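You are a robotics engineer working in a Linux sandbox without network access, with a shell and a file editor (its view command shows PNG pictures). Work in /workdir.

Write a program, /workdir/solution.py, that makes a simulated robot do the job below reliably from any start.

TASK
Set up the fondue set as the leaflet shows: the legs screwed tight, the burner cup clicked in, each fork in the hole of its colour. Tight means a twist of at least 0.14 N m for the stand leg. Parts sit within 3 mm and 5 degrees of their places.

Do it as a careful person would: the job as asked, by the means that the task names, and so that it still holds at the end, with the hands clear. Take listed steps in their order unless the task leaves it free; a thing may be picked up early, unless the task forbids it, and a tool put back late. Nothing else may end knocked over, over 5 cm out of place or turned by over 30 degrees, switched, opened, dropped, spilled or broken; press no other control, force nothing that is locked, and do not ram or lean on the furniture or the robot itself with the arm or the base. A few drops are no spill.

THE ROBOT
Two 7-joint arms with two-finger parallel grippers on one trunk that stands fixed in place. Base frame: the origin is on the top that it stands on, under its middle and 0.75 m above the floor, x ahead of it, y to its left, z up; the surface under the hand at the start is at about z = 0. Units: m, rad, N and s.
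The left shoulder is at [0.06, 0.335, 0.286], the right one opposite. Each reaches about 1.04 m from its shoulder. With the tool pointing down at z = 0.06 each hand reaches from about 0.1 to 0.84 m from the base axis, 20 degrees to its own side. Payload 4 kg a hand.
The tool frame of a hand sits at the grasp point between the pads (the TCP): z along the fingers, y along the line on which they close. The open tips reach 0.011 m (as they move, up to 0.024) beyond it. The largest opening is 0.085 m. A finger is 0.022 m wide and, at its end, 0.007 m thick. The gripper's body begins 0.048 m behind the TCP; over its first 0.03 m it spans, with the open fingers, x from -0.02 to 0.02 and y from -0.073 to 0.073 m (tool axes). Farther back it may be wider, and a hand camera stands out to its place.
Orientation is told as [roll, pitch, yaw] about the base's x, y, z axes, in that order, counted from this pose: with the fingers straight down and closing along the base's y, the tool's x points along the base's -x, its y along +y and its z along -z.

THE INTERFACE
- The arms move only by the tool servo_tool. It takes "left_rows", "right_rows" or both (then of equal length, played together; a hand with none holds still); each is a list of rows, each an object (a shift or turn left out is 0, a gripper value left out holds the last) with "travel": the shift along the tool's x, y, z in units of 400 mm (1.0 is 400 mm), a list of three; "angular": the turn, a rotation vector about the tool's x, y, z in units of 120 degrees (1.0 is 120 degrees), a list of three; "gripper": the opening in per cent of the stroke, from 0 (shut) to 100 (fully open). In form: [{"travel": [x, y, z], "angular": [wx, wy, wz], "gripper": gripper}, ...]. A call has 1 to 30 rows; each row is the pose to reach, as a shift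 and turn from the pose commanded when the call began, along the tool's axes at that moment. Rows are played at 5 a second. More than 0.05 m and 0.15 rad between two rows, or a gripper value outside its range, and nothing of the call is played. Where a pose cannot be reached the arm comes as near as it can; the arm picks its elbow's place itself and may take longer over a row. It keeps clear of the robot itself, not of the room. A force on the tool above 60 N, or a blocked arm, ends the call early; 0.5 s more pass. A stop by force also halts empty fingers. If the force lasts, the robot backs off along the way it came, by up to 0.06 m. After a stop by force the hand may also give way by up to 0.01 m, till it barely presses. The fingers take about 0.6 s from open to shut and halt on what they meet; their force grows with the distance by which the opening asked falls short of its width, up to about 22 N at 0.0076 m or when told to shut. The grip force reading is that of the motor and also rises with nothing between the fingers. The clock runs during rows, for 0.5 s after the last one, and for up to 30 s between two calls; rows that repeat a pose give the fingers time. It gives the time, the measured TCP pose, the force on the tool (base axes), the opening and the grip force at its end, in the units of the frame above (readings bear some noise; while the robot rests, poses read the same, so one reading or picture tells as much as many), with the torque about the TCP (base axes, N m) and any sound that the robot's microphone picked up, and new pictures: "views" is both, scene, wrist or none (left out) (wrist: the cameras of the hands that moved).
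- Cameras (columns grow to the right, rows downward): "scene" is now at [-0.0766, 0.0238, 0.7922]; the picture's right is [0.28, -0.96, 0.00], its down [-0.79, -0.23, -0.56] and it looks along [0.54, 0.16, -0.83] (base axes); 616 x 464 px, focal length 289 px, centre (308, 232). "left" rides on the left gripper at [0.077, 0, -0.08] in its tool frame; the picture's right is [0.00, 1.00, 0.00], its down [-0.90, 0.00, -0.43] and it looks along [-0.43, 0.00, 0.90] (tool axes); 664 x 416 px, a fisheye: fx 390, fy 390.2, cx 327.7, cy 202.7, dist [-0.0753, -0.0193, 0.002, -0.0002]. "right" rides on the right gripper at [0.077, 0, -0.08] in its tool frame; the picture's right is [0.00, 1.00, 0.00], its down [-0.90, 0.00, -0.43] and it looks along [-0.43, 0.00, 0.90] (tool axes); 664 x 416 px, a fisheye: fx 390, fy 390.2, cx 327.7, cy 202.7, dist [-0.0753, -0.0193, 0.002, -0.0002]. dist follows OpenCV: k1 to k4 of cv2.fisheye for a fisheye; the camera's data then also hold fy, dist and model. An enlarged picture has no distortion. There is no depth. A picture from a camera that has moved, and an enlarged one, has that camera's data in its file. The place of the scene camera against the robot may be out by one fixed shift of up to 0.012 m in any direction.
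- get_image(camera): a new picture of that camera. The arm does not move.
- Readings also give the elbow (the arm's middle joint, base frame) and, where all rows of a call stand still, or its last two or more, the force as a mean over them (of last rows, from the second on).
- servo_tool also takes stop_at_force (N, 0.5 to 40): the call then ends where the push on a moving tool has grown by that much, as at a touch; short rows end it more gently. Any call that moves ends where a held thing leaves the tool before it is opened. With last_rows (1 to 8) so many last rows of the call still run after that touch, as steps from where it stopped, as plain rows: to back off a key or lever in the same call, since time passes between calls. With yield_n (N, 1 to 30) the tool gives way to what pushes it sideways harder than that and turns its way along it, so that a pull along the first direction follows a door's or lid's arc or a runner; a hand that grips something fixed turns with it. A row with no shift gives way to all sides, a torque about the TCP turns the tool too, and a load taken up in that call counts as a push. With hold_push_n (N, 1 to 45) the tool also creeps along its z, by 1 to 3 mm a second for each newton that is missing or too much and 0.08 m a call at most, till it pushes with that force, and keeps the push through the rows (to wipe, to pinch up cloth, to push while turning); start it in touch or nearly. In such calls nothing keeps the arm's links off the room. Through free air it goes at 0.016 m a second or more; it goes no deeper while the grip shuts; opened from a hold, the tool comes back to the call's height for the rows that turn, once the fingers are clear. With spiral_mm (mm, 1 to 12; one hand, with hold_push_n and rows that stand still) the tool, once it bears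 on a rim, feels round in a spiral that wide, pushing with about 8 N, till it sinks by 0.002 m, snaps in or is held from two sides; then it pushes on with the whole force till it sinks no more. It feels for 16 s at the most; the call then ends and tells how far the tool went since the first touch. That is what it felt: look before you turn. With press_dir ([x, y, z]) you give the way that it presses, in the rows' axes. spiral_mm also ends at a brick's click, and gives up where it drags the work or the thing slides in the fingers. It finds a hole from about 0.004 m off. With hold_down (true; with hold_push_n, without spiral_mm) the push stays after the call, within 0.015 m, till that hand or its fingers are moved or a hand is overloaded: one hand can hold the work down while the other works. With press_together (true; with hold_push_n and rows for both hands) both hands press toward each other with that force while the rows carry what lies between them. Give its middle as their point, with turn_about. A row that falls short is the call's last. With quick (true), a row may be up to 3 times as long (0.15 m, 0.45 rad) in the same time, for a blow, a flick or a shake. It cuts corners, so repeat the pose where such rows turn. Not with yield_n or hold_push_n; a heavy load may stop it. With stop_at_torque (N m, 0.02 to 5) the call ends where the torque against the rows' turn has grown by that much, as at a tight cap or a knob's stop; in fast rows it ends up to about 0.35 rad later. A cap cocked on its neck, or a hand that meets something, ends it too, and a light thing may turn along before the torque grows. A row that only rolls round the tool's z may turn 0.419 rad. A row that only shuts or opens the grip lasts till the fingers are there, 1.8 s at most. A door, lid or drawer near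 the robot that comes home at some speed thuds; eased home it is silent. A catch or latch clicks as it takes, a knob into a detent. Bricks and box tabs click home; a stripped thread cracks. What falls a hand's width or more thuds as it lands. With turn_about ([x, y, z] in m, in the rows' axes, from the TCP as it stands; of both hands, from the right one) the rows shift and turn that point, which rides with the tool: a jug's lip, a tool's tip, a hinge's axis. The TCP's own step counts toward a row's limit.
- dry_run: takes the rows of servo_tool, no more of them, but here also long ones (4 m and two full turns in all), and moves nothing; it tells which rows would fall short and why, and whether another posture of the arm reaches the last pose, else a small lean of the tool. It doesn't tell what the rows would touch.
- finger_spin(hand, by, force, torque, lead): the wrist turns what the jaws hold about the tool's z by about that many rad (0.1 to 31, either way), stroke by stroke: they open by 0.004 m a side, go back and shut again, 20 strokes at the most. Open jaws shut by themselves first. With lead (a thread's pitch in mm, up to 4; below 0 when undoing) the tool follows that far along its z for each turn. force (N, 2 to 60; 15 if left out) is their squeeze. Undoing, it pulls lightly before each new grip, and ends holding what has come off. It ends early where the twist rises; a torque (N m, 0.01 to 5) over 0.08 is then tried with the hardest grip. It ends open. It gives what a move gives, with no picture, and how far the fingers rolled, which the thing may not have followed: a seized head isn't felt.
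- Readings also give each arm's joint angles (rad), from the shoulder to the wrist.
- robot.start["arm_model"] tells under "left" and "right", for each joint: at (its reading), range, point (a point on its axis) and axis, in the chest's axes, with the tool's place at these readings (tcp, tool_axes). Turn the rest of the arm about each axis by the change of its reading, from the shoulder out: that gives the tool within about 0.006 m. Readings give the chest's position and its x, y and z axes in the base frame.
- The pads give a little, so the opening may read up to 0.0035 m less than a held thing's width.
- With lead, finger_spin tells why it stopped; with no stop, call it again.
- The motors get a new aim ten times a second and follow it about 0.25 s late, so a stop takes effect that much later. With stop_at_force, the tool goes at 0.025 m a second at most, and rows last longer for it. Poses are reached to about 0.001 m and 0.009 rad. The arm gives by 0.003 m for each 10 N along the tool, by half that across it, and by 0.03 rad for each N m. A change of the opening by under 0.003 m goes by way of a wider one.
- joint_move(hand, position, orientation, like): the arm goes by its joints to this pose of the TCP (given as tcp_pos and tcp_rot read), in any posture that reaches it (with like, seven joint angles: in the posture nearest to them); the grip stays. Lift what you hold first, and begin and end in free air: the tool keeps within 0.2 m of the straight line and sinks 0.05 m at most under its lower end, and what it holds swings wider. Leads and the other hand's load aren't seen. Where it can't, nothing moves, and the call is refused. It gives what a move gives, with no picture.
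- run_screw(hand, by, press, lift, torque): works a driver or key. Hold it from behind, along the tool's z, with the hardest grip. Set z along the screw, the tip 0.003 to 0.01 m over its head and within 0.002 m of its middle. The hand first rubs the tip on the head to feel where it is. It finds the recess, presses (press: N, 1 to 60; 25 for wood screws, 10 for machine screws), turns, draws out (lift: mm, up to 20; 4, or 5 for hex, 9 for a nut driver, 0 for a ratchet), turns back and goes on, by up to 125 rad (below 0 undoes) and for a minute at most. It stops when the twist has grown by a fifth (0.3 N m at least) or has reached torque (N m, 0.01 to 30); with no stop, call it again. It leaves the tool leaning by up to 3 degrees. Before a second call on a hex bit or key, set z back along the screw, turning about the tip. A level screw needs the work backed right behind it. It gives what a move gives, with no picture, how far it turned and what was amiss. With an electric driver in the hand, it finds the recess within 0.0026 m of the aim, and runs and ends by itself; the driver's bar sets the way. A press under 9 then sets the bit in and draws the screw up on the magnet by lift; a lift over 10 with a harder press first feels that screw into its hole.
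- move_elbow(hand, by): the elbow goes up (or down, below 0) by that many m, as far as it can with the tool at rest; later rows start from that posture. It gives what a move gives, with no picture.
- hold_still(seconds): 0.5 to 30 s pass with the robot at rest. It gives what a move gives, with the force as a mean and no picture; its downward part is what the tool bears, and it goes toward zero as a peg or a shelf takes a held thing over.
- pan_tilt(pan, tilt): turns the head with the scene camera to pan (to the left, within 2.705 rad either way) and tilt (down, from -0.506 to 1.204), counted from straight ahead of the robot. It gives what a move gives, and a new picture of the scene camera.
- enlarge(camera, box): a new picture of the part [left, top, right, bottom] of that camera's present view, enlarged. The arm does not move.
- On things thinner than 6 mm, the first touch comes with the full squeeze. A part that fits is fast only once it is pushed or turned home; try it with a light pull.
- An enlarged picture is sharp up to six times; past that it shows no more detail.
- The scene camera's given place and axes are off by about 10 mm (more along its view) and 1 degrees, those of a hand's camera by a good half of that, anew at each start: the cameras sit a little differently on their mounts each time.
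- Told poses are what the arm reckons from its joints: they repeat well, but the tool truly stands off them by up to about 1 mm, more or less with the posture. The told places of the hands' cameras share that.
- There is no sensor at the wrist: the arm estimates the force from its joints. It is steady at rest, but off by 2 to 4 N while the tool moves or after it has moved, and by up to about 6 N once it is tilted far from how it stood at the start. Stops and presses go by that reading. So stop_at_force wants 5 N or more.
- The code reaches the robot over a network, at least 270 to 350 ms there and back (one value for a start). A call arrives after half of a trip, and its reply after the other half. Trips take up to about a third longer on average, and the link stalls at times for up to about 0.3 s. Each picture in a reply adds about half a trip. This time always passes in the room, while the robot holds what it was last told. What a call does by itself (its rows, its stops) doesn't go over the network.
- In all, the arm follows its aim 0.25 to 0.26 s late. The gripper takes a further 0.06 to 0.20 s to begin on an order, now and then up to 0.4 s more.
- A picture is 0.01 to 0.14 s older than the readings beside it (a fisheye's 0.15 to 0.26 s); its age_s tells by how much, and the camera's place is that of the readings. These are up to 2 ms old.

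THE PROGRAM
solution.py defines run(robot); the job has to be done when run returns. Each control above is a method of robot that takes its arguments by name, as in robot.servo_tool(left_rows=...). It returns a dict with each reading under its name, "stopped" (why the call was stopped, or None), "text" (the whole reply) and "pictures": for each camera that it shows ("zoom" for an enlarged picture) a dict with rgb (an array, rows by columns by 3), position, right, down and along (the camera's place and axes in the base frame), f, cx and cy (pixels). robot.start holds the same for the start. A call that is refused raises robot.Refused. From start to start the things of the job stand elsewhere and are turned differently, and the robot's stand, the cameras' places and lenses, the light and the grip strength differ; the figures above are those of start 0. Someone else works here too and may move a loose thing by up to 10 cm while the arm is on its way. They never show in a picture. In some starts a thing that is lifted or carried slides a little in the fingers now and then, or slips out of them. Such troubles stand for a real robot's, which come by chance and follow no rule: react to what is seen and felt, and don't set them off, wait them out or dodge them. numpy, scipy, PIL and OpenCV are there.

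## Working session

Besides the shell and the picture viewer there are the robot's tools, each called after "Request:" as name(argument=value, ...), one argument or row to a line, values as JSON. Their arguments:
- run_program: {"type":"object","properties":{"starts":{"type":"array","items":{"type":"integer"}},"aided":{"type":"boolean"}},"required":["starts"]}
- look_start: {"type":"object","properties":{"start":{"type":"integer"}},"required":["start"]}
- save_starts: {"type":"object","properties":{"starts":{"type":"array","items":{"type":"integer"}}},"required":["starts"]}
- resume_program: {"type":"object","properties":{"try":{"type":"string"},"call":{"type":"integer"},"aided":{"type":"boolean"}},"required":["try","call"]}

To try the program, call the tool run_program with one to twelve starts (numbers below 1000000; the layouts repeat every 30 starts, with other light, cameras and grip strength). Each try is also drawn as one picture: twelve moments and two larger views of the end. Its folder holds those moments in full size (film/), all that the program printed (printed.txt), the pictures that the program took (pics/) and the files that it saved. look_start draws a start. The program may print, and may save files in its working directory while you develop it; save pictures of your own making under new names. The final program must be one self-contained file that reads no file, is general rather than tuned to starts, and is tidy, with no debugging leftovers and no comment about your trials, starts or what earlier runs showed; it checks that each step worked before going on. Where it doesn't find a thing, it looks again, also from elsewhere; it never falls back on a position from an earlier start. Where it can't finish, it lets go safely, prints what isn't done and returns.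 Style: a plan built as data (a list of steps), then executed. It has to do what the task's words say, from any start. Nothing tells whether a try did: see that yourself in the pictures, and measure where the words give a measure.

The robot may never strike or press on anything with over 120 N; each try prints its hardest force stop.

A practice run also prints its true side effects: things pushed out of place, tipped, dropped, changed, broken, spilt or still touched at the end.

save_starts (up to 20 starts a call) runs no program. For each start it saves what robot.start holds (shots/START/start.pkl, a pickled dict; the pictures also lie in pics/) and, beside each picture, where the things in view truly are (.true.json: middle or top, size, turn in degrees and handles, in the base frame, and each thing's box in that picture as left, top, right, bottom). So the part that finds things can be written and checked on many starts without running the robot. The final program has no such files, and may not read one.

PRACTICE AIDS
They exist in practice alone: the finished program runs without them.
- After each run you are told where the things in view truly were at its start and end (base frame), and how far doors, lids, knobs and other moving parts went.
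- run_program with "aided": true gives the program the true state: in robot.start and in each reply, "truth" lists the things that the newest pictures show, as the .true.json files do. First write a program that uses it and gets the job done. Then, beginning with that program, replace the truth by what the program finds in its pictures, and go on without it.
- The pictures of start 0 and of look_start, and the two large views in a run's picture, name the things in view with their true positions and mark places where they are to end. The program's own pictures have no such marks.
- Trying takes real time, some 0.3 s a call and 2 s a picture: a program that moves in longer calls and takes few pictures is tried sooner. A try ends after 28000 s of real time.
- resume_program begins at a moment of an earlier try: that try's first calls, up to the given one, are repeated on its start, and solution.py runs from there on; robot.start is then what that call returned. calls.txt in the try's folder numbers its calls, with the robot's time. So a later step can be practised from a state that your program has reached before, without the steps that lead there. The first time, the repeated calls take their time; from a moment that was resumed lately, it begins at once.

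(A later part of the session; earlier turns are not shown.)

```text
truly, at the end (base frame, m): red fondue fork middle [0.315, -0.315, 0.115], turned 44.0 degrees; yellow fondue fork middle [0.346, -0.316, 0.115], turned 30.0 degrees; green fondue fork middle [0.377, -0.316, 0.115], turned -46.0 degrees; blue fondue fork middle [0.408, -0.316, 0.115], turned 5.0 degrees; white fondue fork middle [0.439, -0.315, 0.115], turned 16.0 degrees; purple fondue fork middle [0.47, -0.315, 0.115], turned -164.0 degrees; fuel tin middle [0.394, -0.161, 0.041], turned -98.0 degrees; burner damper middle [0.394, -0.16, 0.062], turned 101.0 degrees; pot ring middle [0.384, -0.177, 0.106], turned 150.0 degrees; fondue pot middle [0.384, -0.13, 0.136], turned 110.0 degrees; dip crock middle [0.395, -0.16, 0.149], turned 21.0 degrees; fondue lid middle [0.395, -0.16, 0.191], turned 18.0 degrees; stand leg middle [0.469, -0.161, 0.065], turned 38.0 degrees; stand leg middle [0.357, -0.095, 0.065], turned -4.0 degrees; stand leg middle [0.356, -0.225, 0.065], turned -90.0 degrees; burner cup middle [0.394, -0.16, 0.03], turned 119.0 degrees
Setback (put on the third leg): the third leg has slipped from the fingers.
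Setback (click the burner cup in): the burner cup has slipped from the fingers.
Setback (put the damper on the tin): the damper has slipped from the fingers.
Setback (put the pot ring on the legs): the pot ring has slipped from the fingers.
Setback (put the red fork into its hole): the fingers met something on their way to the red fork.
Setback (put the red fork into its hole): the fingers met something on their way to the red fork.
Setback (put the red fork into its hole): the fingers met something on their way to the red fork.
Setback (put the green fork into its hole): the green fork has slipped from the fingers.
Setback (put the purple fork into its hole): the purple fork has slipped from the fingers.
Setback (put the purple fork into its hole): the purple fork does not come up.

start 5: the program ran to its end; ended at 3099 s after 1097 calls; force stops 0; side effects: none; picture: runs/028_start5/film.png
truly, at the start (base frame, m): red fondue fork middle [0.411, -0.373, 0.022], turned -101.0 degrees; yellow fondue fork middle [0.429, -0.279, 0.022], turned -101.0 degrees; green fondue fork middle [0.398, -0.436, 0.022], turned -101.0 degrees; blue fondue fork middle [0.417, -0.341, 0.022], turned -101.0 degrees; white fondue fork middle [0.423, -0.31, 0.022], turned -101.0 degrees; purple fondue fork middle [0.405, -0.404, 0.022], turned -101.0 degrees; fuel tin middle [0.198, -0.321, 0.019], turned 105.0 degrees; burner damper middle [0.28, -0.271, 0.009], turned 81.0 degrees; pot ring middle [0.312, 0.229, 0.008], turned 0.0 degrees; fondue pot middle [0.47, 0.246, 0.031], turned 88.0 degrees; dip crock middle [0.303, 0.403, 0.029], turned -1.0 degrees; fondue lid middle [0.436, -0.559, 0.019], turned -100.0 degrees; stand leg middle [0.073, -0.058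, 0.047], turned 29.0 degrees; stand leg middle [0.135, 0.038, 0.047], turned 142.0 degrees; stand leg middle [0.126, -0.099, 0.047], turned 151.0 degrees; burner cup middle [0.048, -0.228, 0.012], turned -32.0 degrees
truly, at the end (base frame, m): red fondue fork middle [0.317, -0.165, 0.115], turned 46.0 degrees; yellow fondue fork middle [0.348, -0.165, 0.115], turned -23.0 degrees; green fondue fork middle [0.38, -0.165, 0.115], turned 31.0 degrees; blue fondue fork middle [0.41, -0.165, 0.115], turned 31.0 degrees; white fondue fork middle [0.441, -0.166, 0.115], turned 15.0 degrees; purple fondue fork middle [0.473, -0.166, 0.115], turned 13.0 degrees; fuel tin middle [0.198, -0.321, 0.019], turned 105.0 degrees; burner damper middle [0.28, -0.271, 0.009], turned 81.0 degrees; pot ring middle [0.312, 0.229, 0.008], turned 0.0 degrees; fondue pot middle [0.47, 0.246, 0.031], turned 88.0 degrees; dip crock middle [0.303, 0.403, 0.029], turned -1.0 degrees; fondue lid middle [0.436, -0.559, 0.019], turned -100.0 degrees; stand leg middle [0.358, 0.055, 0.065], turned 74.0 degrees; stand leg middle [0.47, -0.01, 0.065], turned 130.0 degrees; stand leg middle [0.357, -0.075, 0.065], turned 166.0 degrees; burner cup middle [0.244, -0.126, 0.012], turned -68.0 degrees
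Setback (put on the first leg): the first leg has slipped from the fingers.
Setback (click the burner cup in): the burner cup has slipped from the fingers.
Setback (click the burner cup in): the burner cup is still awkward to take.
Setback (click the burner cup in): joint_move was refused: it found no way there; nothing moved.
Setback (click the burner cup in): joint_move was refused: it found no way there; nothing moved.
Setback (click the burner cup in): joint_move was refused: it found no way there; nothing moved.
Setback (click the burner cup in): the right arm was stopped: stopped (right hand): the held thing left the tool; the commanded pose is now the measured one.
Setback (click the burner cup in): joint_move was refused: it found no way there; nothing moved.
Setback (click the burner cup in): the burner cup is still awkward to take.
Setback (put the yellow fork into its hole): the yellow fork has slipped from the fingers.
Setback (put the purple fork into its hole): the purple fork has slipped from the fingers.

start 7: the program ran to its end; ended at 1447 s after 565 calls; force stops 0; side effects: none; picture: runs/028_start7/film.png
truly, at the start (base frame, m): red fondue fork middle [0.427, -0.391, 0.022], turned -90.0 degrees; yellow fondue fork middle [0.427, -0.295, 0.022], turned -90.0 degrees; green fondue fork middle [0.427, -0.455, 0.022], turned -90.0 degrees; blue fondue fork middle [0.427, -0.359, 0.022], turned -90.0 degrees; white fondue fork middle [0.427, -0.327, 0.022], turned -90.0 degrees; purple fondue fork middle [0.427, -0.423, 0.022], turned -90.0 degrees; fuel tin middle [0.216, -0.334, 0.019], turned -95.0 degrees; burner damper middle [0.237, -0.245, 0.009], turned 160.0 degrees; pot ring middle [0.107, 0.143, 0.008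], turned 170.0 degrees; fondue pot middle [0.415, 0.185, 0.031], turned 92.0 degrees; dip crock middle [0.22, 0.432, 0.029], turned 53.0 degrees; fondue lid middle [0.276, -0.548, 0.019], turned 99.0 degrees; stand leg middle [0.285, 0.084, 0.047], turned -176.0 degrees; stand leg middle [0.248, -0.069, 0.047], turned 144.0 degrees; stand leg middle [0.161, 0.006, 0.047], turned 65.0 degrees; burner cup middle [0.157, -0.147, 0.012], turned 18.0 degrees
truly, at the end (base frame, m): red fondue fork middle [0.363, -0.283, 0.115], turned 77.0 degrees; yellow fondue fork middle [0.365, -0.146, 0.028], turned -18.0 degrees; green fondue fork middle [0.447, 0.368, 0.006], turned -150.0 degrees; blue fondue fork middle [0.452, -0.382, 0.022], turned -95.0 degrees; white fondue fork middle [0.455, -0.35, 0.022], turned -95.0 degrees; purple fondue fork middle [0.508, -0.225, 0.115], turned 148.0 degrees; fuel tin middle [0.216, -0.334, 0.019], turned -95.0 degrees; burner damper middle [0.237, -0.245, 0.009], turned 160.0 degrees; pot ring middle [0.107, 0.143, 0.008], turned 170.0 degrees; fondue pot middle [0.415, 0.185, 0.031], turned 92.0 degrees; dip crock middle [0.22, 0.432, 0.029], turned 53.0 degrees; fondue lid middle [0.276, -0.548, 0.019], turned 99.0 degrees; stand leg middle [0.435, -0.108, 0.028], turned -142.0 degrees; stand leg middle [0.367, -0.185, 0.065], turned 150.0 degrees; stand leg middle [0.448, -0.083, 0.065], turned 33.0 degrees; burner cup middle [0.157, -0.147, 0.012], turned 18.0 degrees
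Setback (put on the second leg): the second leg has slipped from the fingers.
Setback (tighten the second leg): no way was found to take hold of the second leg.
Setback (tighten the second leg): no way was found to take hold of the second leg.
Setback (tighten the second leg): no way was found to take hold of the second leg.
Setback (tighten the second leg): no way was found to take hold of the second leg.
Setback (tighten the second leg): no way was found to take hold of the second leg.
Setback (tighten the second leg): no way was found to take hold of the second leg.
Setback (tighten the second leg): no way was found to take hold of the second leg.
Setback (tighten the second leg): no way was found to take hold of the second leg.
Setback (put the yellow fork into its hole): the yellow fork has slipped from the fingers.
Setback (put the yellow fork into its hole): the board is not where it was.
Setback (put the green fork into its hole): the green fork has slipped from the fingers.
Setback (put the green fork into its hole): the board is not where it was.
Setback (put the blue fork into its hole): no way was found to take hold of the blue fork.
Setback (put the blue fork into its hole): no way was found to take hold of the blue fork.
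Setback (put the white fork into its hole): no way was found to take hold of the white fork.
Setback (put the white fork into its hole): no way was found to take hold of the white fork.
Setback (put the purple fork into its hole): the board is not where it was.
Setback (put the purple fork into its hole): the purple fork does not sit in its place.
Setback (put the purple fork into its hole): the purple fork does not sit in its place.

start 8: the program ran to its end; ended at 3033 s after 1081 calls; force stops 1, the hardest at 62 N; side effects: fondue ring was dropped, not set down; fondue fuel was dropped, not set down; fondue leg was dropped, not set down; fondue pot was dropped, not set down; picture: runs/028_start8/film.png
truly, at the start (base frame, m): red fondue fork middle [0.366, -0.228, 0.022], turned -78.0 degrees; yellow fondue fork middle [0.346, -0.134, 0.022], turned -78.0 degrees; green fondue fork middle [0.379, -0.291, 0.022], turned -78.0 degrees; blue fondue fork middle [0.359, -0.197, 0.022], turned -78.0 degrees; white fondue fork middle [0.353, -0.165, 0.022], turned -78.0 degrees; purple fondue fork middle [0.372, -0.26, 0.022], turned -78.0 degrees; fuel tin middle [0.571, -0.327, 0.019], turned -68.0 degrees; burner damper middle [0.153, -0.05, 0.009], turned -141.0 degrees; pot ring middle [0.298, 0.37, 0.008], turned -90.0 degrees; fondue pot middle [0.478, 0.425, 0.031], turned 80.0 degrees; dip crock middle [0.144, 0.476, 0.029], turned 176.0 degrees; fondue lid middle [0.334, -0.42, 0.019], turned -76.0 degrees; stand leg middle [0.151, 0.295, 0.047], turned 138.0 degrees; stand leg middle [0.175, 0.116, 0.047], turned -73.0 degrees; stand leg middle [0.245, 0.036, 0.047], turned -5.0 degrees; burner cup middle [0.168, -0.259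, 0.012], turned -169.0 degrees
truly, at the end (base frame, m): red fondue fork middle [0.335, -0.018, 0.115], turned -132.0 degrees; yellow fondue fork middle [0.365, -0.016, 0.115], turned 48.0 degrees; green fondue fork middle [0.396, -0.014, 0.115], turned 37.0 degrees; blue fondue fork middle [0.427, -0.013, 0.115], turned 62.0 degrees; white fondue fork middle [0.521, -0.037, 0.006], turned -6.0 degrees; purple fondue fork middle [0.489, -0.009, 0.115], turned 17.0 degrees; fuel tin middle [0.404, 0.141, 0.041], turned 155.0 degrees; burner damper middle [0.405, 0.141, 0.062], turned -123.0 degrees; pot ring middle [0.395, 0.124, 0.106], turned 153.0 degrees; fondue pot middle [0.519, 0.265, 0.036], turned 83.0 degrees; dip crock middle [0.144, 0.476, 0.029], turned 176.0 degrees; fondue lid middle [0.334, -0.42, 0.019], turned -76.0 degrees; stand leg middle [0.478, 0.145, 0.065], turned 112.0 degrees; stand leg middle [0.362, 0.204, 0.065], turned 115.0 degrees; stand leg middle [0.369, 0.074, 0.065], turned -2.0 degrees; burner cup middle [0.403, 0.141, 0.03], turned 180.0 degrees
Setback (put on the second leg): the second leg has slipped from the fingers.
Setback (put the fuel tin into the cup): the fuel tin has slipped from the fingers.
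Setback (put the pot ring on the legs): the pot ring has slipped from the fingers.
Setback (put the pot on the ring): the pot has slipped from the fingers.
Setback (put the red fork into its hole): the red fork has slipped from the fingers.
Setback (put the white fork into its hole): the white fork has slipped from the fingers.
Setback (put the white fork into its hole): the right arm was stopped: stopped (right hand): the force on the tool passed its limit at 62 N (the readings are from after the stop); the commanded pose is now the measured one.
Setback (put the white fork into its hole): no way was found to take hold of the white fork.
Setback (put the white fork into its hole): no way was found to take hold of the white fork.
Setback (put the white fork into its hole): no way was found to take hold of the white fork.
Setback (put the white fork into its hole): no way was found to take hold of the white fork.
Setback (put the white fork into its hole): no way was found to take hold of the white fork.
Setback (put the white fork into its hole): no way was found to take hold of the white fork.

start 10: the program ran to its end; ended at 1024 s after 416 calls; force stops 0; side effects: none; picture: runs/028_start10/film.png
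truly, at the start (base frame, m): red fondue fork middle [0.401, -0.491, 0.022], turned -90.0 degrees; yellow fondue fork middle [0.401, -0.395, 0.022], turned -90.0 degrees; green fondue fork middle [0.402, -0.555, 0.022], turned -90.0 degrees; blue fondue fork middle [0.401, -0.459, 0.022], turned -90.0 degrees; white fondue fork middle [0.401, -0.427, 0.022], turned -90.0 degrees; purple fondue fork middle [0.402, -0.523, 0.022], turned -90.0 degrees; fuel tin middle [0.151, -0.552, 0.019], turned 123.0 degrees; burner damper middle [0.619, -0.597, 0.009], turned 80.0 degrees; pot ring middle [0.152, 0.093, 0.008], turned 12.0 degrees; fondue pot middle [0.437, 0.112, 0.031], turned 91.0 degrees; dip crock middle [0.282, 0.304, 0.029], turned -92.0 degrees; fondue lid middle [0.29, -0.698, 0.019], turned -1.0 degrees; stand leg middle [0.225, -0.234, 0.047], turned 117.0 degrees; stand leg middle [0.164, -0.319, 0.047], turned 39.0 degrees; stand leg middle [0.231, -0.299, 0.047], turned -16.0 degrees; burner cup middle [0.166, -0.394, 0.012], turned 156.0 degrees
truly, at the end (base frame, m): red fondue fork middle [0.315, -0.315, 0.115], turned 28.0 degrees; yellow fondue fork middle [0.347, -0.316, 0.115], turned 15.0 degrees; green fondue fork middle [0.378, -0.315, 0.115], turned -15.0 degrees; blue fondue fork middle [0.409, -0.315, 0.115], turned 28.0 degrees; white fondue fork middle [0.439, -0.315, 0.115], turned 122.0 degrees; purple fondue fork middle [0.471, -0.315, 0.115], turned -142.0 degrees; fuel tin middle [0.151, -0.552, 0.019], turned 123.0 degrees; burner damper middle [0.619, -0.597, 0.009], turned 80.0 degrees; pot ring middle [0.152, 0.093, 0.008], turned 12.0 degrees; fondue pot middle [0.437, 0.112, 0.031], turned 91.0 degrees; dip crock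 middle [0.282, 0.304, 0.029], turned -92.0 degrees; fondue lid middle [0.29, -0.698, 0.019], turned -1.0 degrees; stand leg middle [0.337, -0.233, 0.028], turned 20.0 degrees; stand leg middle [0.164, -0.319, 0.047], turned 39.0 degrees; stand leg middle [0.356, -0.225, 0.065], turned 51.0 degrees; burner cup middle [0.166, -0.394, 0.012], turned 156.0 degrees
Setback (put on the first leg): the first leg has slipped from the fingers.
Setback (tighten the first leg): no way was found to take hold of the first leg.
Setback (tighten the first leg): no way was found to take hold of the first leg.
Setback (tighten the first leg): no way was found to take hold of the first leg.
Setback (tighten the first leg): no way was found to take hold of the first leg.
Setback (tighten the first leg): no way was found to take hold of the first leg.
Setback (tighten the first leg): no way was found to take hold of the first leg.
Setback (tighten the first leg): no way was found to take hold of the first leg.
Setback (tighten the first leg): no way was found to take hold of the first leg.
Setback (put the green fork into its hole): the green fork has slipped from the fingers.
Setback (put the white fork into its hole): the white fork has slipped from the fingers.

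start 13: the program ran to its end; ended at 3577 s after 1268 calls; force stops 0; side effects: none; picture: runs/028_start13/film.png
truly, at the start (base frame, m): red fondue fork middle [0.334, -0.285, 0.022], turned -97.0 degrees; yellow fondue fork middle [0.345, -0.189, 0.022], turned -97.0 degrees; green fondue fork middle [0.326, -0.348, 0.022], turned -97.0 degrees; blue fondue fork middle [0.338, -0.253, 0.022], turned -97.0 degrees; white fondue fork middle [0.342, -0.221, 0.022], turned -97.0 degrees; purple fondue fork middle [0.33, -0.316, 0.022], turned -97.0 degrees; fuel tin middle [0.122, -0.047, 0.019], turned 150.0 degrees; burner damper middle [0.506, -0.329, 0.009], turned 41.0 degrees; pot ring middle [0.266, 0.263, 0.008], turned -106.0 degrees; fondue pot middle [0.472, 0.272, 0.031], turned 92.0 degrees; dip crock middle [0.192, 0.445, 0.029], turned 97.0 degrees; fondue lid middle [0.211, -0.485, 0.019], turned 166.0 degrees; stand leg middle [0.181, -0.192, 0.047], turned 101.0 degrees; stand leg middle [0.251, 0.06, 0.047], turned -52.0 degrees; stand leg middle [0.138, 0.127, 0.047], turned 177.0 degrees; burner cup middle [0.175, -0.306, 0.012], turned -175.0 degrees
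truly, at the end (base frame, m): red fondue fork middle [0.319, -0.115, 0.115], turned 29.0 degrees; yellow fondue fork middle [0.346, -0.183, 0.022], turned -98.0 degrees; green fondue fork middle [0.381, -0.116, 0.115], turned 29.0 degrees; blue fondue fork middle [0.34, -0.211, 0.024], turned 86.0 degrees; white fondue fork middle [0.341, -0.224, 0.022], turned -95.0 degrees; purple fondue fork middle [0.473, -0.117, 0.115], turned -7.0 degrees; fuel tin middle [0.122, -0.047, 0.019], turned 150.0 degrees; burner damper middle [0.506, -0.329, 0.009], turned 41.0 degrees; pot ring middle [0.266, 0.263, 0.008], turned -106.0 degrees; fondue pot middle [0.472, 0.272, 0.031], turned 92.0 degrees; dip crock middle [0.192, 0.445, 0.029], turned 97.0 degrees; fondue lid middle [0.211, -0.485, 0.019], turned 166.0 degrees; stand leg middle [0.365, 0.509, 0.01], turned -170.0 degrees; stand leg middle [0.359, -0.026, 0.065], turned -82.0 degrees; stand leg middle [0.472, 0.039, 0.065], turned 162.0 degrees; burner cup middle [0.175, -0.308, 0.012], turned -175.0 degrees
 third leg is still awkward to take.
Setback (put on the third leg): the third leg is still awkward to take.
Setback (put on the third leg): the third leg is still awkward to take.
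Setback (put the yellow fork into its hole): no way was found to take hold of the yellow fork.
Setback (put the yellow fork into its hole): no way was found to take hold of the yellow fork.
Setback (put the yellow fork into its hole): no way was found to take hold of the yellow fork.
Setback (put the yellow fork into its hole): no way was found to take hold of the yellow fork.
Setback (put the yellow fork into its hole): no way was found to take hold of the yellow fork.
Setback (put the yellow fork into its hole): no way was found to take hold of the yellow fork.
Setback (put the yellow fork into its hole): no way was found to take hold of the yellow fork.
Setback (put the yellow fork into its hole): no way was found to take hold of the yellow fork.
Setback (put the blue fork into its hole): the blue fork has slipped from the fingers.
Setback (put the blue fork into its hole): no way was found to take hold of the blue fork.
Setback (put the blue fork into its hole): no way was found to take hold of the blue fork.
Setback (put the blue fork into its hole): no way was found to take hold of the blue fork.
Setback (put the blue fork into its hole): no way was found to take hold of the blue fork.
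Setback (put the blue fork into its hole): no way was found to take hold of the blue fork.
Setback (put the blue fork into its hole): no way was found to take hold of the blue fork.
Setback (put the blue fork into its hole): no way was found to take hold of the blue fork.
Setback (put the white fork into its hole): no way was found to take hold of the white fork.
Setback (put the white fork into its hole): no way was found to take hold of the white fork.
Setback (put the white fork into its hole): no way was found to take hold of the white fork.
Setback (put the white fork into its hole): no way was found to take hold of the white fork.
Setback (put the white fork into its hole): no way was found to take hold of the white fork.
Setback (put the white fork into its hole): no way was found to take hold of the white fork.
Setback (put the white fork into its hole): no way was found to take hold of the white fork.
Setback (put the white fork into its hole): no way was found to take hold of the white fork.
Setback (put the purple fork into its hole): the purple fork has slipped from the fingers.

start 16: the program ran to its end; ended at 2113 s after 852 calls; force stops 1, the hardest at 63 N; side effects: fondue cup was dropped, not set down; fondue leg was dropped, not set down; fondue crock was dropped, not set down; fondue damper was dropped, not set down; picture: runs/028_start16/film.png
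truly, at the start (base frame, m): red fondue fork middle [0.377, -0.241, 0.022], turned -90.0 degrees; yellow fondue fork middle [0.377, -0.145, 0.022], turned -90.0 degrees; green fondue fork middle [0.377, -0.305, 0.022], turned -90.0 degrees; blue fondue fork middle [0.377, -0.209, 0.022], turned -90.0 degrees; white fondue fork middle [0.377, -0.177, 0.022], turned -90.0 degrees; purple fondue fork middle [0.377, -0.273, 0.022], turned -90.0 degrees; fuel tin middle [0.178, -0.2, 0.019], turned 154.0 degrees; burner damper middle [0.164, -0.027, 0.009], turned 42.0 degrees; pot ring middle [0.257, 0.354, 0.008], turned 91.0 degrees; fondue pot middle [0.41, 0.324, 0.031], turned 84.0 degrees; dip crock middle [0.165, 0.517, 0.029], turned 90.0 degrees; fondue lid middle [0.191, -0.4, 0.019], turned -7.0 degrees; stand leg middle [0.164, 0.215, 0.047], turned 95.0 degrees; stand leg middle [0.145, 0.071, 0.047], turned -157.0 degrees; stand leg middle [0.043, 0.223, 0.047], turned -159.0 degrees; burner cup middle [0.317, -0.414, 0.012], turned -81.0 degrees
truly, at the end (base frame, m): red fondue fork middle [0.267, -0.064, 0.115], turned 28.0 degrees; yellow fondue fork middle [0.373, -0.105, 0.006], turned 88.0 degrees; green fondue fork middle [0.329, -0.064, 0.115], turned 33.0 degrees; blue fondue fork middle [0.361, -0.065, 0.115], turned 24.0 degrees; white fondue fork middle [0.392, -0.064, 0.115], turned 27.0 degrees; purple fondue fork middle [0.422, -0.065, 0.115], turned 13.0 degrees; fuel tin middle [0.346, 0.092, 0.041], turned -162.0 degrees; burner damper middle [0.346, 0.091, 0.062], turned 39.0 degrees; pot ring middle [0.337, 0.106, 0.106], turned 29.0 degrees; fondue pot middle [0.336, 0.121, 0.136], turned 110.0 degrees; dip crock middle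 [0.347, 0.091, 0.149], turned 119.0 degrees; fondue lid middle [0.347, 0.09, 0.191], turned -8.0 degrees; stand leg middle [0.422, 0.09, 0.065], turned 94.0 degrees; stand leg middle [0.308, 0.026, 0.065], turned -173.0 degrees; stand leg middle [0.31, 0.156, 0.065], turned -22.0 degrees; burner cup middle [0.347, 0.091, 0.03], turned -88.0 degrees
Setback (put on the third leg): the third leg has slipped from the fingers.
Setback (click the burner cup in): the burner cup has slipped from the fingers.
Setback (put the damper on the tin): the damper has slipped from the fingers.
Setback (put the crock into the pot): the crock has slipped from the fingers.
Setback (put the yellow fork into its hole): the yellow fork has slipped from the fingers.
Setback (put the yellow fork into its hole): no way was found to take hold of the yellow fork.
Setback (put the yellow fork into its hole): no way was found to take hold of the yellow fork.
Setback (put the yellow fork into its hole): no way was found to take hold of the yellow fork.
Setback (put the yellow fork into its hole): no way was found to take hold of the yellow fork.
Setback (put the yellow fork into its hole): no way was found to take hold of the yellow fork.
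Setback (put the yellow fork into its hole): no way was found to take hold of the yellow fork.
Setback (put the yellow fork into its hole): no way was found to take hold of the yellow fork.
Setback (put the blue fork into its hole): the blue fork has slipped from the fingers.
Setback (put the white fork into its hole): the right arm was stopped: stopped (right hand): the force on the tool passed its limit at 63 N (the readings are from after the stop); the commanded pose is now the measured one.

start 19: the program ran to its end; ended at 2428 s after 1005 calls; force stops 0; side effects: fondue crock was dropped, not set down; fondue leg was dropped, not set down; fondue pot was dropped, not set down; fondue cup was dropped, not set down; picture: runs/028_start19/film.png
truly, at the start (base frame, m): red fondue fork middle [0.4, -0.27, 0.022], turned -87.0 degrees; yellow fondue fork middle [0.394, -0.174, 0.022], turned -87.0 degrees; green fondue fork middle [0.404, -0.334, 0.022], turned -87.0 degrees; blue fondue fork middle [0.398, -0.238, 0.022], turned -87.0 degrees; white fondue fork middle [0.396, -0.206, 0.022], turned -87.0 degrees; purple fondue fork middle [0.402, -0.302, 0.022], turned -87.0 degrees; fuel tin middle [0.19, -0.084, 0.019], turned -93.0 degrees; burner damper middle [0.455, -0.41, 0.009], turned 71.0 degrees; pot ring middle [0.019, 0.166, 0.008], turned -151.0 degrees; fondue pot middle [0.418, 0.345, 0.031], turned 83.0 degrees; dip crock middle [0.204, 0.499, 0.029], turned -179.0 degrees; fondue lid middle [0.171, -0.467, 0.019], turned -180.0 degrees; stand leg middle [0.219, 0.304, 0.047], turned -38.0 degrees; stand leg middle [0.268, 0.264, 0.047], turned -177.0 degrees; stand leg middle [0.208, 0.361, 0.047], turned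 84.0 degrees; burner cup middle [0.167, 0.022, 0.012], turned 7.0 degrees
truly, at the end (base frame, m): red fondue fork middle [0.268, -0.065, 0.115], turned 31.0 degrees; yellow fondue fork middle [0.298, -0.065, 0.115], turned 31.0 degrees; green fondue fork middle [0.33, -0.065, 0.115], turned 29.0 degrees; blue fondue fork middle [0.361, -0.065, 0.115], turned -45.0 degrees; white fondue fork middle [0.391, -0.065, 0.115], turned 13.0 degrees; purple fondue fork middle [0.422, -0.064, 0.115], turned 15.0 degrees; fuel tin middle [0.346, 0.09, 0.041], turned -33.0 degrees; burner damper middle [0.345, 0.09, 0.062], turned 176.0 degrees; pot ring middle [0.336, 0.075, 0.106], turned 150.0 degrees; fondue pot middle [0.334, 0.12, 0.136], turned 110.0 degrees; dip crock middle [0.345, 0.09, 0.149], turned 130.0 degrees; fondue lid middle [0.345, 0.09, 0.191], turned 165.0 degrees; stand leg middle [0.42, 0.09, 0.065], turned -39.0 degrees; stand leg middle [0.308, 0.025, 0.065], turned 137.0 degrees; stand leg middle [0.308, 0.155, 0.065], turned 162.0 degrees; burner cup middle [0.345, 0.09, 0.03], turned 13.0 degrees
Setback (put on the third leg): the third leg has slipped from the fingers.
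Setback (put on the third leg): the third leg is still awkward to take.
Setback (click the burner cup in): the burner cup has slipped from the fingers.
Setback (put the pot on the ring): the pot has slipped from the fingers.
Setback (put the crock into the pot): the crock has slipped from the fingers.
Setback (put the blue fork into its hole): the blue fork has slipped from the fingers.
Setback (put the purple fork into its hole): the purple fork has slipped from the fingers.
Setback (put the purple fork into its hole): the right arm was stopped: stopped (right hand): the arm was blocked (upper arm on something outside); the commanded pose is now the measured one.

start 22: the program ran to its end; ended at 2970 s after 1074 calls; force stops 0; side effects: none; picture: runs/028_start22/film.png
truly, at the start (base frame, m): red fondue fork middle [0.419, -0.18, 0.022], turned -91.0 degrees; yellow fondue fork middle [0.421, -0.084, 0.022], turned -91.0 degrees; green fondue fork middle [0.417, -0.244, 0.022], turned -91.0 degrees; blue fondue fork middle [0.419, -0.148, 0.022], turned -91.0 degrees; white fondue fork middle [0.42, -0.116, 0.022], turned -91.0 degrees; purple fondue fork middle [0.418, -0.212, 0.022], turned -91.0 degrees; fuel tin middle [0.234, -0.071, 0.019], turned -142.0 degrees; burner damper middle [0.185, -0.257, 0.009], turned -33.0 degrees; pot ring middle [0.297, 0.358, 0.008], turned -60.0 degrees; fondue pot middle [0.474, 0.373, 0.031], turned 90.0 degrees; dip crock middle [0.299, 0.55, 0.029], turned 80.0 degrees; fondue lid middle [0.503, -0.368, 0.019], turned -31.0 degrees; stand leg middle [0.217, 0.198, 0.047], turned -49.0 degrees; stand leg middle [0.07, 0.09, 0.047], turned 154.0 degrees; stand leg middle [0.253, 0.127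, 0.047], turned 177.0 degrees; burner cup middle [0.144, -0.148, 0.012], turned -126.0 degrees
truly, at the end (base frame, m): red fondue fork middle [0.317, -0.014, 0.115], turned -17.0 degrees; yellow fondue fork middle [0.349, -0.015, 0.115], turned 11.0 degrees; green fondue fork middle [0.379, -0.015, 0.115], turned 30.0 degrees; blue fondue fork middle [0.409, -0.015, 0.115], turned 31.0 degrees; white fondue fork middle [0.441, -0.014, 0.115], turned -84.0 degrees; purple fondue fork middle [0.472, -0.015, 0.115], turned 16.0 degrees; fuel tin middle [0.234, -0.071, 0.019], turned -142.0 degrees; burner damper middle [0.185, -0.257, 0.009], turned -33.0 degrees; pot ring middle [0.297, 0.358, 0.008], turned -60.0 degrees; fondue pot middle [0.474, 0.373, 0.031], turned 90.0 degrees; dip crock middle [0.299, 0.55, 0.029], turned 80.0 degrees; fondue lid middle [0.503, -0.368, 0.019], turned -31.0 degrees; stand leg middle [0.358, 0.206, 0.065], turned -162.0 degrees; stand leg middle [0.47, 0.14, 0.065], turned 138.0 degrees; stand leg middle [0.357, 0.076, 0.065], turned 161.0 degrees; burner cup middle [0.473, -0.412, 0.02], turned 33.0 degrees
Setback (put on the second leg): the second leg has slipped from the fingers.
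Setback (click the burner cup in): the burner cup has slipped from the fingers.
Setback (click the burner cup in): the right arm was stopped: stopped (right hand): the held thing left the tool; the commanded pose is now the measured one.
Setback (click the burner cup in): the burner cup has slipped from the fingers.
Setback (click the burner cup in): the burner cup is still awkward to take.
Setback (click the burner cup in): the burner cup is still awkward to take.
Setback (click the burner cup in): the right arm was stopped: stopped (right hand): the held thing left the tool; the commanded pose is now the measured one.
Setback (click the burner cup in): the burner cup does not stay where it is seen.
Setback (click the burner cup in): the right arm was stopped: stopped (right hand): the held thing left the tool; the commanded pose is now the measured one.
Setback (put the red fork into its hole): the red fork has slipped from the fingers.
Setback (put the white fork into its hole): the white fork has slipped from the fingers.

start 27: the program ran to its end; ended at 3158 s after 1237 calls; force stops 0; side effects: none; picture: runs/028_start27/film.png
truly, at the start (base frame, m): red fondue fork middle [0.403, -0.286, 0.022], turned -89.0 degrees; yellow fondue fork middle [0.401, -0.19, 0.022], turned -89.0 degrees; green fondue fork middle [0.405, -0.35, 0.022], turned -89.0 degrees; blue fondue fork middle [0.402, -0.254, 0.022], turned -89.0 degrees; white fondue fork middle [0.402, -0.222, 0.022], turned -89.0 degrees; purple fondue fork middle [0.404, -0.318, 0.022], turned -89.0 degrees; fuel tin middle [0.265, -0.262, 0.019], turned -116.0 degrees; burner damper middle [0.101, -0.138, 0.009], turned -134.0 degrees; pot ring middle [0.316, 0.243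, 0.008], turned 4.0 degrees; fondue pot middle [0.507, 0.368, 0.031], turned 107.0 degrees; dip crock middle [0.305, 0.46, 0.029], turned -91.0 degrees; fondue lid middle [0.442, -0.472, 0.019], turned -161.0 degrees; stand leg middle [0.204, 0.165, 0.047], turned -160.0 degrees; stand leg middle [0.161, 0.244, 0.047], turned -158.0 degrees; stand leg middle [0.123, -0.031, 0.047], turned 148.0 degrees; burner cup middle [0.157, -0.272, 0.012], turned -56.0 degrees
truly, at the end (base frame, m): red fondue fork middle [0.308, -0.113, 0.115], turned 145.0 degrees; yellow fondue fork middle [0.338, -0.113, 0.116], turned 33.0 degrees; green fondue fork middle [0.368, -0.113, 0.13], turned -38.0 degrees; blue fondue fork middle [0.396, -0.12, 0.133], turned -19.0 degrees; white fondue fork middle [0.432, -0.117, 0.115], turned 52.0 degrees; purple fondue fork middle [0.463, -0.118, 0.115], turned 7.0 degrees; fuel tin middle [0.391, 0.039, 0.041], turned 128.0 degrees; burner damper middle [0.392, 0.04, 0.062], turned -106.0 degrees; pot ring middle [0.403, 0.049, 0.03], turned -3.0 degrees; fondue pot middle [0.339, 0.029, 0.067], turned -1.0 degrees; dip crock middle [0.304, 0.03, 0.07], turned 25.0 degrees; fondue lid middle [0.383, -0.09, 0.039], turned 120.0 degrees; stand leg middle [0.351, -0.024, 0.065], turned 153.0 degrees; stand leg middle [0.466, 0.037, 0.065], turned -176.0 degrees; stand leg middle [0.355, 0.106, 0.065], turned -39.0 degrees; burner cup middle [0.391, 0.039, 0.03], turned -43.0 degrees
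Setback (put on the first leg): the first leg has slipped from the fingers.
Setback (put the fuel tin into the cup): the fuel tin has slipped from the fingers.
Setback (put the pot ring on the legs): the pot ring is not seen in the fingers as it was taken.
Setback (put the lid on): the lid has slipped from the fingers.
Setback (put the lid on): no way was found to take hold of the lid.
Setback (put the lid on): no way was found to take hold of the lid.
Setback (put the lid on): no way was found to take hold of the lid.
Setback (put the lid on): no way was found to take hold of the lid.
Setback (put the lid on): no way was found to take hold of the lid.
Setback (put the lid on): no way was found to take hold of the lid.
Setback (put the lid on): no way was found to take hold of the lid.
Setback (put the red fork into its hole): the red fork has slipped from the fingers.
Setback (put the yellow fork into its hole): the yellow fork has slipped from the fingers.
The green fork has left its place.
Setback (put the green fork into its hole): the fingers did not close on the green fork.
Setback (put the green fork into its hole): the green fork does not come up.
Setback (put the green fork into its hole): the green fork does not come up.
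Setback (put the green fork into its hole): the green fork does not sit in its place.
Setback (put the green fork into its hole): the green fork does not come up.
Setback (put the green fork into its hole): the green fork does not come up.
Setback (put the green fork into its hole): the green fork does not come up.
Setback (put the green fork into its hole): the green fork does not come up.
```

```bash
cd /workdir; ls; wc -l src/*; ls dev
```

```text
__pycache__
dev
pics
runs
shots
solution.py
src
start0
v
   109 src/a2_outline.py
   285 src/a_base.py
   288 src/b_parts.py
   279 src/c_vision.py
   190 src/d_hand.py
   199 src/e_plan.py
   310 src/f_bench.py
   579 src/g_job.py
    34 src/h_run.py
  2273 total
C.py
R.py
S.py
V.py
build.sh
c1.py
cam3.pkl
cfg.py
e1.py
e2.py
e3.py
e4.py
e5.py
e6.py
ed.py
f1.py
g1.py
g2.py
g3.py
g4.py
g5.py
g6.py
g7.py
h1.py
h2.py
h3.py
h4.py
h5.py
h6.py
h7.py
h8.py
kin0.py
lay.py
lib0.py
lib1.py
logger.py
m1.py
m2.py
m3.pkl
m3.py
m4.py
mk.sh
mock.py
model3.py
ortho.py
q006.pkl
sh.py
sheet.py
src_026
t1.py
t2.py
t3.py
t3_nip.py
t3b.py
t3c.py
t3n.py
t4.py
t5.py
t6.py
t_cup.py
t_drop.py
t_drop2.py
t_gam.py
t_legs.py
t_loc.py
t_low.py
t_mv.py
t_nip.py
t_nip2.py
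t_nip3.py
t_nipall.py
t_pot.py
t_pot2.py
t_prof.py
t_rep1.py
t_rep2.py
t_rep3.py
t_rep4.py
t_rep5.py
t_show.py
t_slips.py
t_sp.py
t_sw.py
t_tb.py
t_tb2.py
t_tb3.py
t_tb4.py
tfork.py
tpot.py
tri.py
tune.py
vis0.py
x1.py
x2.py
x3.py
x3s.py
x4.py
```

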